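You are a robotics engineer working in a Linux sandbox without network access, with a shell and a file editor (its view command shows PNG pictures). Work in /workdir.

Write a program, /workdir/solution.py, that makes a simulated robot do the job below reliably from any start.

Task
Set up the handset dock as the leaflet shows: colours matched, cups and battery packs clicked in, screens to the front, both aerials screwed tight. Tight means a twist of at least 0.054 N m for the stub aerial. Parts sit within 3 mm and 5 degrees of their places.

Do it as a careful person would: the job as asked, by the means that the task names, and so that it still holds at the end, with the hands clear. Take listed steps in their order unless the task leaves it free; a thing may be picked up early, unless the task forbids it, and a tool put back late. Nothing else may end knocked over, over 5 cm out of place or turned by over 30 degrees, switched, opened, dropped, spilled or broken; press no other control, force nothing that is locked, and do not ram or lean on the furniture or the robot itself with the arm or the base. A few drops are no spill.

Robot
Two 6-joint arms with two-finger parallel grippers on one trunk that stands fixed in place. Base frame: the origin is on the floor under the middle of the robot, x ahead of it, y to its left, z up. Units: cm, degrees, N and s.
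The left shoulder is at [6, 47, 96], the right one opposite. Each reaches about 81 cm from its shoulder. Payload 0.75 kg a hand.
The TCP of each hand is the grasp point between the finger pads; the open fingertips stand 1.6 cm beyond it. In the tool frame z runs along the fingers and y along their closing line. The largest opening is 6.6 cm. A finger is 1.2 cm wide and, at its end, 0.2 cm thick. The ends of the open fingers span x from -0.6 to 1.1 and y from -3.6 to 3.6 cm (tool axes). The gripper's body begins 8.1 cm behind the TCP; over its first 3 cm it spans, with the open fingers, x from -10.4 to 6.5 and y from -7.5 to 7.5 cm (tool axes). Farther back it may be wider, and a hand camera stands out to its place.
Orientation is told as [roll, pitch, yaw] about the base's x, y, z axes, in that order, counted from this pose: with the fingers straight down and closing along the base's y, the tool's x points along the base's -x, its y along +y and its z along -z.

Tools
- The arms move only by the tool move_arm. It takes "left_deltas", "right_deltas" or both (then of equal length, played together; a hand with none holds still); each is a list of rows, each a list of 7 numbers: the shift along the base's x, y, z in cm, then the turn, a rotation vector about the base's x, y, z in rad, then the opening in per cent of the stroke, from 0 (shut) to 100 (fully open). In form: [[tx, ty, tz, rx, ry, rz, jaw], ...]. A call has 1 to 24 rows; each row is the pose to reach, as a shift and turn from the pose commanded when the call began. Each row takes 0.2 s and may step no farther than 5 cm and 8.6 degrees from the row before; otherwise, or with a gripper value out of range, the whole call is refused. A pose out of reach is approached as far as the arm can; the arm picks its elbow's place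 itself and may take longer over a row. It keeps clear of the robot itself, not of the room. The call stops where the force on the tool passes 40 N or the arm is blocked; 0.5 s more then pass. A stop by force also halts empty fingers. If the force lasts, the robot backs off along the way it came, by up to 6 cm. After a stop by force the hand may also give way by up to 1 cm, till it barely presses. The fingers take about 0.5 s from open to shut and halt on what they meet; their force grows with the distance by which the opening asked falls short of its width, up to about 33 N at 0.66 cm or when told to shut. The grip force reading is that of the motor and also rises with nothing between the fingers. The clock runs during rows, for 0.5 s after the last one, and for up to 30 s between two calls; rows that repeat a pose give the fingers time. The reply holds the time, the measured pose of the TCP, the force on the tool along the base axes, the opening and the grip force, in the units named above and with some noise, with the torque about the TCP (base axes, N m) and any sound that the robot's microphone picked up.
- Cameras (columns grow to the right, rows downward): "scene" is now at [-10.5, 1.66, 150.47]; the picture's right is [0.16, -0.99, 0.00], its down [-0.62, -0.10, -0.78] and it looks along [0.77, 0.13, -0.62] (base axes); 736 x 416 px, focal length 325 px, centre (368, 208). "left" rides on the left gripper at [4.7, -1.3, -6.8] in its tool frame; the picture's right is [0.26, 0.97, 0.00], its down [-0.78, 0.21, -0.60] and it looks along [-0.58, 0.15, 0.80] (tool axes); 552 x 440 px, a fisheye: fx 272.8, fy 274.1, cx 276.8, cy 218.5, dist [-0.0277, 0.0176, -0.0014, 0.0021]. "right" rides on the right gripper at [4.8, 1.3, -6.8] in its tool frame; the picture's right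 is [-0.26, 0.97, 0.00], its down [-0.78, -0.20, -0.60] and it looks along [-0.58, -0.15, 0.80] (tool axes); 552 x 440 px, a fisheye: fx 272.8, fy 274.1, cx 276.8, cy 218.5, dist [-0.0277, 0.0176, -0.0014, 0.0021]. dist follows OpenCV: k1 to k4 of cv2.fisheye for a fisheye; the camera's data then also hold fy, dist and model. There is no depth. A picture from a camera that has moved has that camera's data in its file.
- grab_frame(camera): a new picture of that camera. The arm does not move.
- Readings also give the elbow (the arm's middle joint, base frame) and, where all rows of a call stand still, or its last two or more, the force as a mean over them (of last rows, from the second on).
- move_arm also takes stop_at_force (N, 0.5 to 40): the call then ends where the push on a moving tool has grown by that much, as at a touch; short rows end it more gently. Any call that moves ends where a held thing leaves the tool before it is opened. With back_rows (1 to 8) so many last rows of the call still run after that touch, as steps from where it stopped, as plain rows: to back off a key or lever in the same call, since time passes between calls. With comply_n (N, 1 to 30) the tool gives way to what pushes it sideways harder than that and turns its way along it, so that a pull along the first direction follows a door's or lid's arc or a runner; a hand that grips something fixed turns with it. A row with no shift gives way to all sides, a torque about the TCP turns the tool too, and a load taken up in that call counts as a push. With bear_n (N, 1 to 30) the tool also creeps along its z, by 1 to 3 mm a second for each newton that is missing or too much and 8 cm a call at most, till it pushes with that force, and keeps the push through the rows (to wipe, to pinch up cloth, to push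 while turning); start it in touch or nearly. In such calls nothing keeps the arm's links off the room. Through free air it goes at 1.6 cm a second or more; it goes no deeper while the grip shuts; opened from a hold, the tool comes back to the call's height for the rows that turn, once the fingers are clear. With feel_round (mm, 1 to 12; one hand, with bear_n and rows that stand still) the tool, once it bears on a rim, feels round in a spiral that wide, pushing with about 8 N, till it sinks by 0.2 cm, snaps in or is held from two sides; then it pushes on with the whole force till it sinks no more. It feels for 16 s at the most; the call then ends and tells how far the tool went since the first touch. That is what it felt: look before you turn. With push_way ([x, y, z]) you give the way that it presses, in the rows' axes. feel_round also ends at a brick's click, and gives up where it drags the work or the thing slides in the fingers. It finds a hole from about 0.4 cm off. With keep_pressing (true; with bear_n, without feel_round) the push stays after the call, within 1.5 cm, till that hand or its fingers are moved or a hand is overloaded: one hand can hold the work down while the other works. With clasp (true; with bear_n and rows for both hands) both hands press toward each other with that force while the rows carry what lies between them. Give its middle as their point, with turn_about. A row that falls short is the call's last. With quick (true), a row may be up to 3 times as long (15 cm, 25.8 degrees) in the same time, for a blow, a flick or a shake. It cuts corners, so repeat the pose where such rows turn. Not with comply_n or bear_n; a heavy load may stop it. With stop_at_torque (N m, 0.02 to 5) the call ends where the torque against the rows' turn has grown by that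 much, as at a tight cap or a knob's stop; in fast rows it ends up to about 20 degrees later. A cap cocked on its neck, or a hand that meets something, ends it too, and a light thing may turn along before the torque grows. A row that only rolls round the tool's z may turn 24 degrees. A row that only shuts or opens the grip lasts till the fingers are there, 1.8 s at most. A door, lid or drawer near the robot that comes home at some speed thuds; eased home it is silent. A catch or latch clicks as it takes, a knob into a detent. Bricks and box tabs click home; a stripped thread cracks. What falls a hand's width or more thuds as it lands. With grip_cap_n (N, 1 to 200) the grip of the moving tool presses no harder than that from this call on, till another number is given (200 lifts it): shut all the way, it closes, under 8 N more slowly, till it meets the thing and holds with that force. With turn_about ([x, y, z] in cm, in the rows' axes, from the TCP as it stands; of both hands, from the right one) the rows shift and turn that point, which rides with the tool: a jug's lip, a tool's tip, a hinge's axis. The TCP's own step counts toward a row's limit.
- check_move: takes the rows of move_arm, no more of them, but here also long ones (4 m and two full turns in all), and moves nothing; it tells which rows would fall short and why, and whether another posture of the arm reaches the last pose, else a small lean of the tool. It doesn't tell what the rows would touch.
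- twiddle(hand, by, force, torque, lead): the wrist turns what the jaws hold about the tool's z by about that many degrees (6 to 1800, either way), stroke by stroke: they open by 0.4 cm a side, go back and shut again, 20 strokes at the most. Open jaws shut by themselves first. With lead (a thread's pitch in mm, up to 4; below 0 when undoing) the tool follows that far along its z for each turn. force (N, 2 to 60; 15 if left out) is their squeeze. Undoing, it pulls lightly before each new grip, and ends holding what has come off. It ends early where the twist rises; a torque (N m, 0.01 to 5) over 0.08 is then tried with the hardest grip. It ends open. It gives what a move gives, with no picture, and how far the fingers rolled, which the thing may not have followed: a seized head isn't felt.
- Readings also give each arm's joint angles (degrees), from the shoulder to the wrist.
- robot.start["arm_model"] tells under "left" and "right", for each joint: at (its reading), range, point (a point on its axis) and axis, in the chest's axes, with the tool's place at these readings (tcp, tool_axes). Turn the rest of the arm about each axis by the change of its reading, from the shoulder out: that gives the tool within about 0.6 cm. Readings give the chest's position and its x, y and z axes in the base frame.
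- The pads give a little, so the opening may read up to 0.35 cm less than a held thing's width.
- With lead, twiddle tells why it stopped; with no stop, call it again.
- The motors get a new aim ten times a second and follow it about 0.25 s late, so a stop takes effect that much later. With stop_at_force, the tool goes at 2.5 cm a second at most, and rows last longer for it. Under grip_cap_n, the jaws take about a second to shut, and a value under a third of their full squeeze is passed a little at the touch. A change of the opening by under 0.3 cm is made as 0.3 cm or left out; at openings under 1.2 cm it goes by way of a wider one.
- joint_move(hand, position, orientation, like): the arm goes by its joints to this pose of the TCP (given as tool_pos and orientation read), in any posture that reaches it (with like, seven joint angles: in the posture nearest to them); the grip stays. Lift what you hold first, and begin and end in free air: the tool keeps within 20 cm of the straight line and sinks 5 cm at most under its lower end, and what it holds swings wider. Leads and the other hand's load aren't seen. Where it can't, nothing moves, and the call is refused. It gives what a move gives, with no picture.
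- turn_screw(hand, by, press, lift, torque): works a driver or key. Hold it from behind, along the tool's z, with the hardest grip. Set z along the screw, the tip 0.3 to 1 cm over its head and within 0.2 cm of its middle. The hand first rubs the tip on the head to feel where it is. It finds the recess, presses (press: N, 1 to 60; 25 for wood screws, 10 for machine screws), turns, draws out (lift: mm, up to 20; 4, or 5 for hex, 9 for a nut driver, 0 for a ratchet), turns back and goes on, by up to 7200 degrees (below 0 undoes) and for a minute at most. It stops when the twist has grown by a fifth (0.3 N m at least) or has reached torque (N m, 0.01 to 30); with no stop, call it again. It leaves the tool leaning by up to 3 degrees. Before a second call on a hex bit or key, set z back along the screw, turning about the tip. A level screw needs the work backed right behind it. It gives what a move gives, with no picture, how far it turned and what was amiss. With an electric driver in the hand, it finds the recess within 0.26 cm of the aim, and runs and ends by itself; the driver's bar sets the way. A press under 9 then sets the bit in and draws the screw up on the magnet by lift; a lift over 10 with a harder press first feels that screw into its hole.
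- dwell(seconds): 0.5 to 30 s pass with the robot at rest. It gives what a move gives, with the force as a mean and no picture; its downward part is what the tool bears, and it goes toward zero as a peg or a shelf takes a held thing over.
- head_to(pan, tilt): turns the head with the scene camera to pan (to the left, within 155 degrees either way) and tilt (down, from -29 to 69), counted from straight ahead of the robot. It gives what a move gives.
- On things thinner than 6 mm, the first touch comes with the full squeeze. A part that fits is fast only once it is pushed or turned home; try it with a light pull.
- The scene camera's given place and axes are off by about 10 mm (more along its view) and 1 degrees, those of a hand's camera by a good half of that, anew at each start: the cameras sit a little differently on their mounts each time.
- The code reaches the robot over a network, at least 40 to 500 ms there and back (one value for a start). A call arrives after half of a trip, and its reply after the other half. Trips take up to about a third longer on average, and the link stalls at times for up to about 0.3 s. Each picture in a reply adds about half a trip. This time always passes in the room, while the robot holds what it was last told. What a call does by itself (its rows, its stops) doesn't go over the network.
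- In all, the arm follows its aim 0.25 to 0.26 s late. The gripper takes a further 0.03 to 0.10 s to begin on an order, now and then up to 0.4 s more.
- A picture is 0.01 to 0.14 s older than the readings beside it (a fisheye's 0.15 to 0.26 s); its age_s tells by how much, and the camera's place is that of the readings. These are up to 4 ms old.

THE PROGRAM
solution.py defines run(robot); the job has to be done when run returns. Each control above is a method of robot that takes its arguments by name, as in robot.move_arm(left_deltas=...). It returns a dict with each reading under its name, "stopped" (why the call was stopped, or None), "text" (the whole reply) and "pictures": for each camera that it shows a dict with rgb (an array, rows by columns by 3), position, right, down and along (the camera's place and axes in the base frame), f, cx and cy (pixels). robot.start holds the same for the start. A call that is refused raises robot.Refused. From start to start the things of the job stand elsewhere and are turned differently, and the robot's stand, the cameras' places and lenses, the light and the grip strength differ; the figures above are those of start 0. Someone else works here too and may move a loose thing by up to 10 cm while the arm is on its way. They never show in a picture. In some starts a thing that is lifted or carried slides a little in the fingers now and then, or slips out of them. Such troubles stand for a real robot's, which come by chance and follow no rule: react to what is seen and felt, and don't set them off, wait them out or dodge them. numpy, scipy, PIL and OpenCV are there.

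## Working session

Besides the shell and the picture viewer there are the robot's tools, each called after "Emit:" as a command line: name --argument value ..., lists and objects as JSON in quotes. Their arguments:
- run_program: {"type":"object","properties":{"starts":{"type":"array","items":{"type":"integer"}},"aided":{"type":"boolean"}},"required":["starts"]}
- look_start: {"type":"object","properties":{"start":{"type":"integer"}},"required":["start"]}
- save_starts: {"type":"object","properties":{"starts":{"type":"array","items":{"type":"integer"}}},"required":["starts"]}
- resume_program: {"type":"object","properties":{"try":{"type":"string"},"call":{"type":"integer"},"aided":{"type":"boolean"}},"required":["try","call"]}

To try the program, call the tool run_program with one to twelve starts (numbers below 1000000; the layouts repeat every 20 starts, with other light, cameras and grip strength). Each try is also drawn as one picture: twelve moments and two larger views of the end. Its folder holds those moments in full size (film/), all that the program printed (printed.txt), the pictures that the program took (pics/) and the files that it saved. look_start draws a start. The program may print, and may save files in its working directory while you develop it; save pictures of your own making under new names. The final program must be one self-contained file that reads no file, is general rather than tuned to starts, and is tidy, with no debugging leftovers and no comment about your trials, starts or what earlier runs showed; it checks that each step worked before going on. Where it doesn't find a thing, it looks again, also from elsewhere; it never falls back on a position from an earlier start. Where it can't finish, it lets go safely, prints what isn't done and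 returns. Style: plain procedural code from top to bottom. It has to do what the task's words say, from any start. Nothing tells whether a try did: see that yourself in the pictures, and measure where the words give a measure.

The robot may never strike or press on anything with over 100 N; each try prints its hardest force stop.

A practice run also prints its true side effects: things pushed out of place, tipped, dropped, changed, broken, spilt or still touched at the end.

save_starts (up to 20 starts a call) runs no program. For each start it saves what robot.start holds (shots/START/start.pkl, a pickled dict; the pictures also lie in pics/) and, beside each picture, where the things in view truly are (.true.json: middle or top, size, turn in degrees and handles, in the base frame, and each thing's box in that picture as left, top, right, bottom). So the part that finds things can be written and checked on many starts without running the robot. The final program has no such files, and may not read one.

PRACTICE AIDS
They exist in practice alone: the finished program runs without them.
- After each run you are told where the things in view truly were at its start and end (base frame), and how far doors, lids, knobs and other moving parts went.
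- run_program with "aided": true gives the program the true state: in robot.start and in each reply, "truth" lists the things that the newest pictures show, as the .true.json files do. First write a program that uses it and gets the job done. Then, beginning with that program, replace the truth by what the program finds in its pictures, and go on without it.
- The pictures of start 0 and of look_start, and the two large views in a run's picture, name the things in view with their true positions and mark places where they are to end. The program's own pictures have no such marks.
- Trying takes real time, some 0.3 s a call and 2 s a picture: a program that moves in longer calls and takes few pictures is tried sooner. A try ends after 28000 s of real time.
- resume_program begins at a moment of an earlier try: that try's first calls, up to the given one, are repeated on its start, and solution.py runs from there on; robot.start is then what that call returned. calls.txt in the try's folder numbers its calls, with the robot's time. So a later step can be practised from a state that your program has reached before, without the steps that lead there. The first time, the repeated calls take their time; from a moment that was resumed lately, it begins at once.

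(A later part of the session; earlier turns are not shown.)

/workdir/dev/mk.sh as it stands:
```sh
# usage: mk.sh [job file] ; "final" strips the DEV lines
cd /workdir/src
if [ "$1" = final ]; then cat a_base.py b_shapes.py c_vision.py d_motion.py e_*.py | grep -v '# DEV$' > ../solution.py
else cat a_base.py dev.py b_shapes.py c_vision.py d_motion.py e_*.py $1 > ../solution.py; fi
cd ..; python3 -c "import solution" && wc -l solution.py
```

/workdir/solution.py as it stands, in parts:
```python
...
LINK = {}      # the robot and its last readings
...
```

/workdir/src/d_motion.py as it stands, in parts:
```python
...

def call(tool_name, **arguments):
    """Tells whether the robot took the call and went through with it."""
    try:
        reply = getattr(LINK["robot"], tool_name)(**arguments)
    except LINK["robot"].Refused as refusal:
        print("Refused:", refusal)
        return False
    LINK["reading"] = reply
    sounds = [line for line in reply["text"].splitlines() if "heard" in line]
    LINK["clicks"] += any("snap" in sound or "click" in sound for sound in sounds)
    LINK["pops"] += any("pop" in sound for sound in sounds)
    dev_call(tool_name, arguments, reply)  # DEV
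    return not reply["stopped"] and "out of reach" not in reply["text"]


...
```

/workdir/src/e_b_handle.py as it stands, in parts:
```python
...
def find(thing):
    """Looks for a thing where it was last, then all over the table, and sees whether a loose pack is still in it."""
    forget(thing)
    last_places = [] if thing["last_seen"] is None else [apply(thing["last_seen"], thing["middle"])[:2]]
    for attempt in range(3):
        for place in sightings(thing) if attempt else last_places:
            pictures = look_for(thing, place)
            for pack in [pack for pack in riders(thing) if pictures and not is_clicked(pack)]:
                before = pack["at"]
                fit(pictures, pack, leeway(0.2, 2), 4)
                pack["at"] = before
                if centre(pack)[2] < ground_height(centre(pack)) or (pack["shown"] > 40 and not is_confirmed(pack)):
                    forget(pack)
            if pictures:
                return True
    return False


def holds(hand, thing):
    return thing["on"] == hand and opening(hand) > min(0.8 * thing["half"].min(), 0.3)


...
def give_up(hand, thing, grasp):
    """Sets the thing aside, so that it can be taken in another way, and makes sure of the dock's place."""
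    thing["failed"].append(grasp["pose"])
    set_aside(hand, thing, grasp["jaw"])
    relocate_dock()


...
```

View /tmp/v.png

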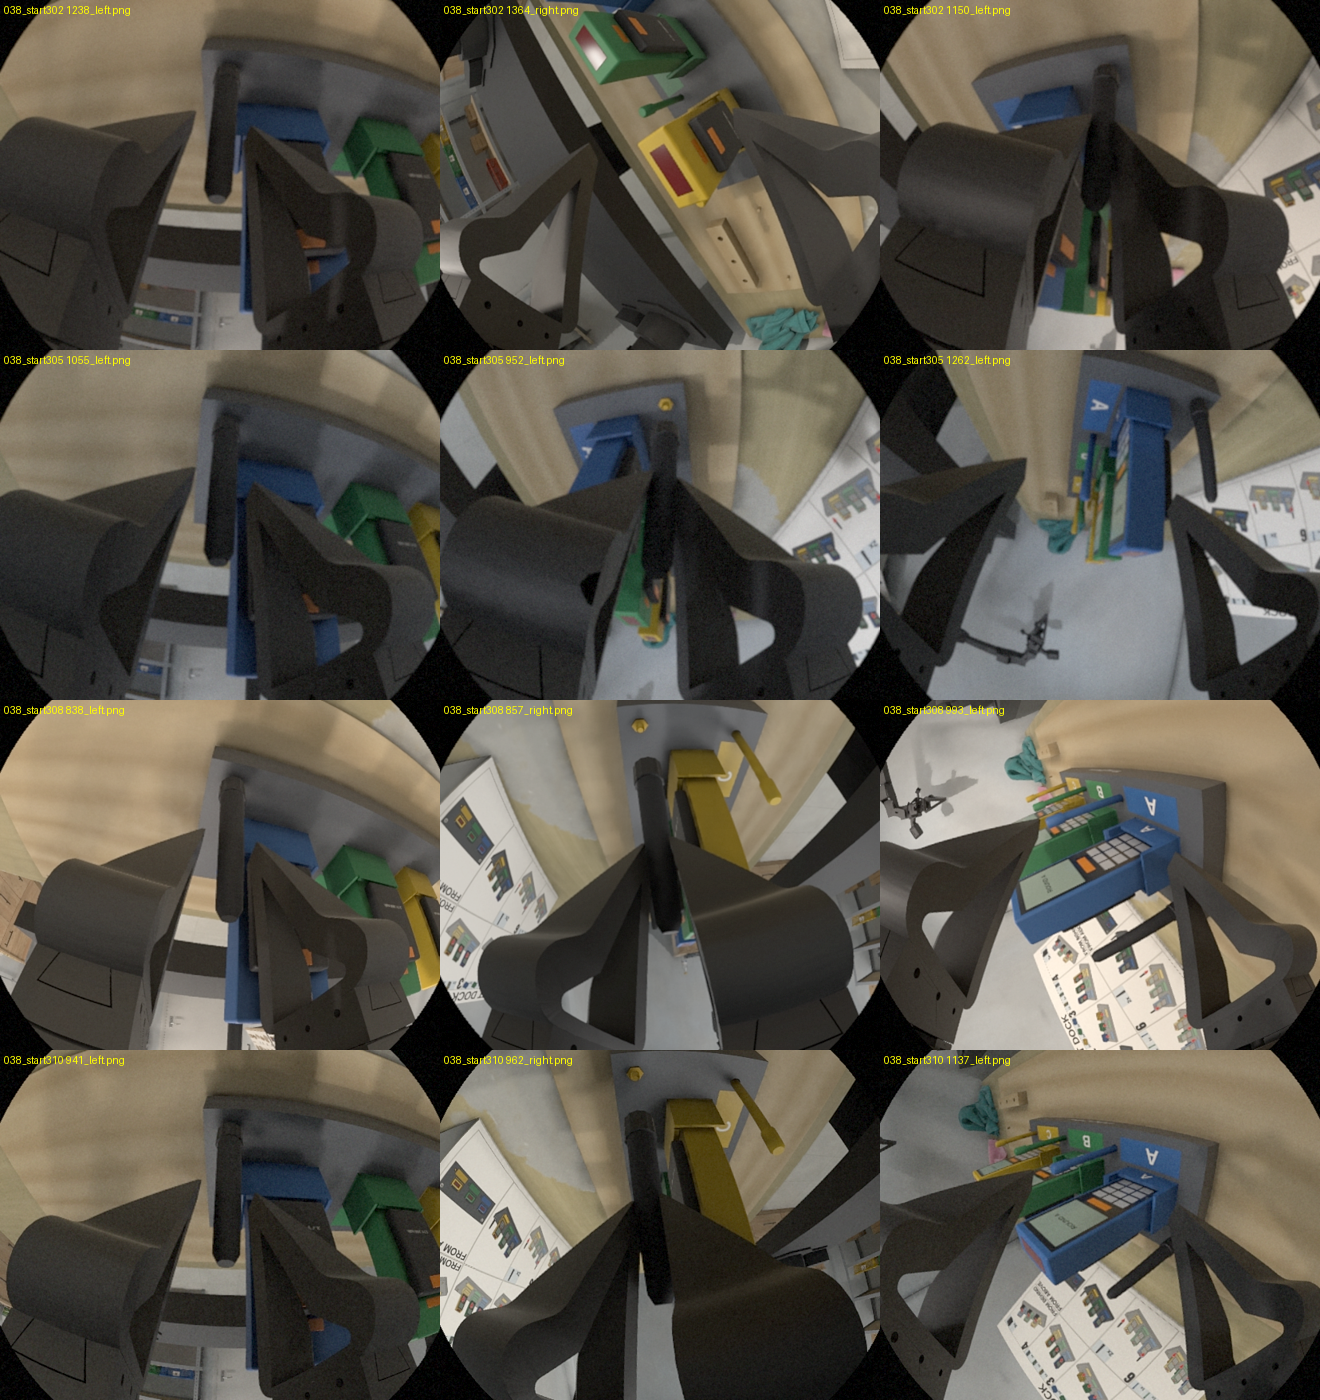

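```bash
cd /workdir && grep -h "heard" runs/03[4567]_*/log.txt | sed 's/^\[[^]]*\]//' | sort | uniq -c | sort -rn | head; grep -h "!!" runs/03[67]_*/log.txt | grep -v heard | sed 's/^\[[^]]*\]//' | cut -c1-150 | sort | uniq -c | sort -rn | head; python3 - <<'E'
p='src/d_motion.py'
s=open(p).read()
old='''def call(tool_name, **arguments):
'''
new='''def report(event):
    print(f"At {LINK['reading']['t']:.0f} s: {event}")


def call(tool_name, **arguments):
'''
assert old in s; s=s.replace(old,new)
old='''        print("Refused:", refusal)
'''
assert old in s; s=s.replace(old,'''        report(f"a call was refused: {refusal}")
''')
old='''    LINK["pops"] += any("pop" in sound for sound in sounds)
'''
new=old+'''    for mishap in [reply["stopped"]] + [sound for sound in sounds if "thud" in sound or "pop" in sound]:
        if mishap:
            report(mishap)
'''
assert old in s; s=s.replace(old,new)
open(p,'w').write(s)
p='src/e_b_handle.py'
s=open(p).read()
old='''and sees whether a loose pack is still in it."""
'''
assert old in s; s=s.replace(old,old+'''    report(f"looking for the {thing['name']}")
''')
old='''and makes sure of the dock's place."""
'''
assert old in s; s=s.replace(old,old+'''    report(f"the {thing['name']} " + ("is set aside for a new grasp" if holds(hand, thing) else "has left the fingers"))
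''')
open(p,'w').write(s)
E
sh dev/mk.sh final && python3 dev/lint.py | grep -v "shadows\|unused local" | cut -c1-300; sed -n '/^def report/,/^def dense/p' solution.py; grep -n "report(" solution.py
```

```text
    182    !! move_arm None ['heard: snap']
      1    !! move_arm None ['heard: pop']
      2    !! move_arm stopped in row 3 (left hand): the held thing left the tool; the commanded pose is now the measured one ['stopped in row 3 (left hand): 
      1    !! move_arm stopped in row 5 (right hand): the held thing left the tool; the commanded pose is now the measured one ['stopped in row 5 (right hand)
      1    !! move_arm stopped in row 5 (right hand): the arm was blocked (hand on something outside); the commanded pose is now the measured one ['stopped in
      1    !! move_arm stopped in row 5 (left hand): the arm was blocked (hand on something outside); the commanded pose is now the measured one ['stopped in 
      1    !! move_arm stopped in row 4 (right hand): the arm was blocked; the commanded pose is now the measured one ['stopped in row 4 (right hand): the arm
      1    !! move_arm stopped in row 4 (left hand): the held thing left the tool; the commanded pose is now the measured one ['stopped in row 4 (left hand): 
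      1    !! move_arm stopped in row 4 (left hand): the arm was blocked (hand on something outside); the commanded pose is now the measured one ['stopped in 
      1    !! move_arm stopped in row 3 (left hand): the arm was blocked (hand on something outside); the commanded pose is now the measured one ['stopped in 
      1    !! move_arm stopped in row 2 (left hand): the held thing left the tool; the commanded pose is now the measured one ['stopped in row 2 (left hand): 
      1    !! move_arm stopped in row 15 (left hand): the held thing left the tool; the commanded pose is now the measured one ['stopped in row 15 (left hand)
2369 solution.py
unused globals ['run']
default never used socket_error point
long [120, 120, 120, 120, 120, 120, 120, 120, 120, 120, 120, 120] 0 0
[]
def report(event):
    print(f"At {LINK['reading']['t']:.0f} s: {event}")


def call(tool_name, **arguments):
    """Tells whether the robot took the call and went through with it."""
    try:
        reply = getattr(LINK["robot"], tool_name)(**arguments)
    except LINK["robot"].Refused as refusal:
        report(f"a call was refused: {refusal}")
        return False
    LINK["reading"] = reply
    sounds = [line for line in reply["text"].splitlines() if "heard" in line]
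    LINK["clicks"] += any("snap" in sound or "click" in sound for sound in sounds)
    LINK["pops"] += any("pop" in sound for sound in sounds)
    for mishap in [reply["stopped"]] + [sound for sound in sounds if "thud" in sound or "pop" in sound]:
        if mishap:
            report(mishap)
    return not reply["stopped"] and "out of reach" not in reply["text"]


def dense(path, step=3.5):
998:def report(event):
1007:        report(f"a call was refused: {refusal}")
1015:            report(mishap)
1510:    report(f"looking for the {thing['name']}")
1753:    report(f"the {thing['name']} " + ("is set aside for a new grasp" if holds(hand, thing) else "has left the fingers"))
```

```bash
cd /workdir && grep -n "blocked" runs/03[67]_*/log.txt | cut -c1-170; grep -B14 -A4 "blocked" runs/037_start231/log.txt | grep -v " fit " | cut -c1-200
```

```text
runs/036_start207/log.txt:693:[663 1241s cpu61]   !! move_arm stopped in row 5 (right hand): the arm was blocked (hand on something outside); the commanded pose is now th
runs/036_start214/log.txt:749:[686 1213s cpu61]   !! move_arm stopped in row 4 (right hand): the arm was blocked; the commanded pose is now the measured one ['stopped in 
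runs/036_start214/log.txt:876:[961 1759s cpu80]   !! move_arm stopped in row 4 (left hand): the arm was blocked (hand on something outside); the commanded pose is now the
runs/037_start231/log.txt:763:[793 1611s cpu68]   !! move_arm stopped in row 5 (left hand): the arm was blocked (hand on something outside); the commanded pose is now the
runs/037_start231/log.txt:789:[833 1696s cpu72]   !! move_arm stopped in row 3 (left hand): the arm was blocked (hand on something outside); the commanded pose is now the
[759 1536s cpu67]      shoved 7.46 [-0.14 -0.27 -0.08] [  0.63 -10.79   0.  ] [-6.6, 17.8, 4.9] [-15.01 -36.22   0.08]
[768 1558s cpu67]       TRUTH  dock [ 1.5 12.3  2. ] mine-true [ 0.    0.14 -0.02] yaw 2.0 tilt 0
[768 1558s cpu67] DOCK [ 1.5  12.44 -0.01 -0.    0.    0.04]
[768 1558s cpu68] SHOVE dock left [ 3.77 30.25  1.27] [ 0.31 -7.37  0.01] 0.06 z [ 0.23 -0.36 -0.91] x [ 0.69  0.72 -0.11]
[768 1558s cpu68] HOLD right [-15. -36.   1.] -5.36 z [ 0.    0.17 -0.98] x [-0.97  0.25  0.04]
[785 1596s cpu68]      shoved 0.08 [0.02 0.27 0.08] [-0.03 -0.47  0.  ] [-11.0, 4.1, 4.4] [-14.91 -36.05   0.07]
[786 1598s cpu68]      shoved 0.8 [0.14 1.03 0.05] [-0.27 -2.21  0.  ] [-15.6, 9.6, 7.4] [-14.9  -36.07   0.06]
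[787 1599s cpu68]      shoved 0.78 [0.14 1.   0.06] [-0.51 -3.9   0.  ] [-17.1, 11.5, 8.4] [-14.9  -36.07   0.06]
[788 1601s cpu68]      shoved 0.8 [0.15 1.01 0.06] [-0.76 -5.61  0.  ] [-12.8, 12.4, 6.9] [-14.9  -36.08   0.06]
[789 1603s cpu68]      shoved 0.8 [0.15 1.01 0.07] [-1.02 -7.32  0.  ] [-7.1, 14.0, 5.8] [-14.91 -36.09   0.06]
[790 1605s cpu68]      shoved 0.8 [0.24 0.89 0.09] [-1.42 -8.83  0.  ] [-2.9, 14.9, 6.7] [-14.9  -36.1    0.05]
[791 1607s cpu68]      shoved 0.92 [0.22 0.96 0.1 ] [ -1.81 -10.47   0.  ] [-9.6, 19.0, 4.2] [-14.94 -36.11   0.04]
[792 1609s cpu68]      shoved 0.97 [0.13 0.18 0.18] [ -2.03 -10.77   0.  ] [-3.8, 19.0, 5.5] [-14.94 -36.13   0.05]
[793 1611s cpu68]   !! move_arm stopped in row 5 (left hand): the arm was blocked (hand on something outside); the commanded pose is now the measured one ['stopped in row 5 (left hand): the arm was bl
[804 1635s cpu69]       TRUTH  dock [ 1.4 11.   2. ] mine-true [ 0.34 -5.1  -0.02] yaw 2.0 tilt 0
[804 1635s cpu69]       TRUTH  dock [ 1.4 11.   2. ] mine-true [ 0.04  0.06 -0.05] yaw 2.0 tilt 0
--
[804 1635s cpu71] SHOVE dock left [ 3.84 28.85  1.31] [ 0.22 -6.69 -0.02] 0.05 z [ 0.22 -0.36 -0.91] x [ 0.7   0.71 -0.11]
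[804 1635s cpu72] HOLD right [-15. -36.   1.] -5.36 z [ 0.    0.17 -0.98] x [-0.97  0.25  0.04]
[821 1674s cpu72]      shoved -0.0 [-0.06  0.21 -0.05] [ 0.1  -0.36  0.  ] [-8.9, 3.1, 2.9] [-14.96 -36.04   0.08]
[822 1676s cpu72]      shoved 0.78 [ 0.06  1.   -0.03] [ 0.   -2.07  0.  ] [-15.3, 9.0, 5.5] [-14.95 -36.05   0.07]
[823 1678s cpu72]      shoved 0.78 [ 0.06  1.   -0.02] [-0.1  -3.77  0.  ] [-16.6, 12.1, 6.2] [-14.95 -36.06   0.07]
[824 1680s cpu72]      shoved 0.78 [ 0.07  1.   -0.02] [-0.21 -5.47  0.  ] [-13.0, 13.0, 8.1] [-14.95 -36.06   0.07]
[825 1681s cpu72]      shoved 0.79 [ 0.12  0.95 -0.01] [-0.41 -7.09  0.  ] [-9.5, 14.1, 7.6] [-14.95 -36.07   0.06]
[826 1683s cpu72]      shoved 0.84 [ 0.13  1.   -0.  ] [-0.63 -8.8   0.  ] [-14.0, 18.2, 7.0] [-14.95 -36.08   0.06]
[827 1685s cpu72]      shoved 0.84 [0.22 0.53 0.05] [-0.99 -9.7   0.  ] [-9.8, 17.3, 5.0] [-14.95 -36.09   0.06]
[828 1687s cpu72]      shoved 1.31 [0.18 0.27 0.17] [ -1.3  -10.16   0.  ] [-7.7, 17.5, 5.3] [-14.93 -36.12   0.08]
[829 1689s cpu72]      shoved 2.05 [0.15 0.22 0.27] [ -1.56 -10.53   0.  ] [-6.6, 18.3, 6.0] [-14.93 -36.14   0.08]
[830 1691s cpu72]      shoved 2.83 [0.11 0.12 0.31] [ -1.75 -10.74   0.  ] [-2.4, 16.7, 4.0] [-14.94 -36.17   0.08]
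[831 1693s cpu72]      shoved 3.72 [0.13 0.04 0.41] [ -1.97 -10.81   0.  ] [-8.4, 20.3, 6.1] [-14.95 -36.2    0.05]
[832 1695s cpu72]      shoved 4.68 [0.13 0.28 0.45] [ -2.19 -11.28   0.  ] [-12.2, 23.3, 9.0] [-14.94 -36.22   0.05]
[833 1696s cpu72]   !! move_arm stopped in row 3 (left hand): the arm was blocked (hand on something outside); the commanded pose is now the measured one ['stopped in row 3 (left hand): the arm was bl
[844 1721s cpu73]       TRUTH  dock [1.3 6.2 2. ] mine-true [-0.03  0.08 -0.06] yaw 0.0 tilt 0
[844 1721s cpu73] DOCK [ 1.27  6.29 -0.05  0.   -0.   -0.  ]
[844 1721s cpu73] SHOVE dock left [ 1.3  23.98  1.29] [-0.01 -7.47 -0.02] 0.03 z [ 0.21 -0.36 -0.91] x [ 0.52  0.83 -0.21]
```

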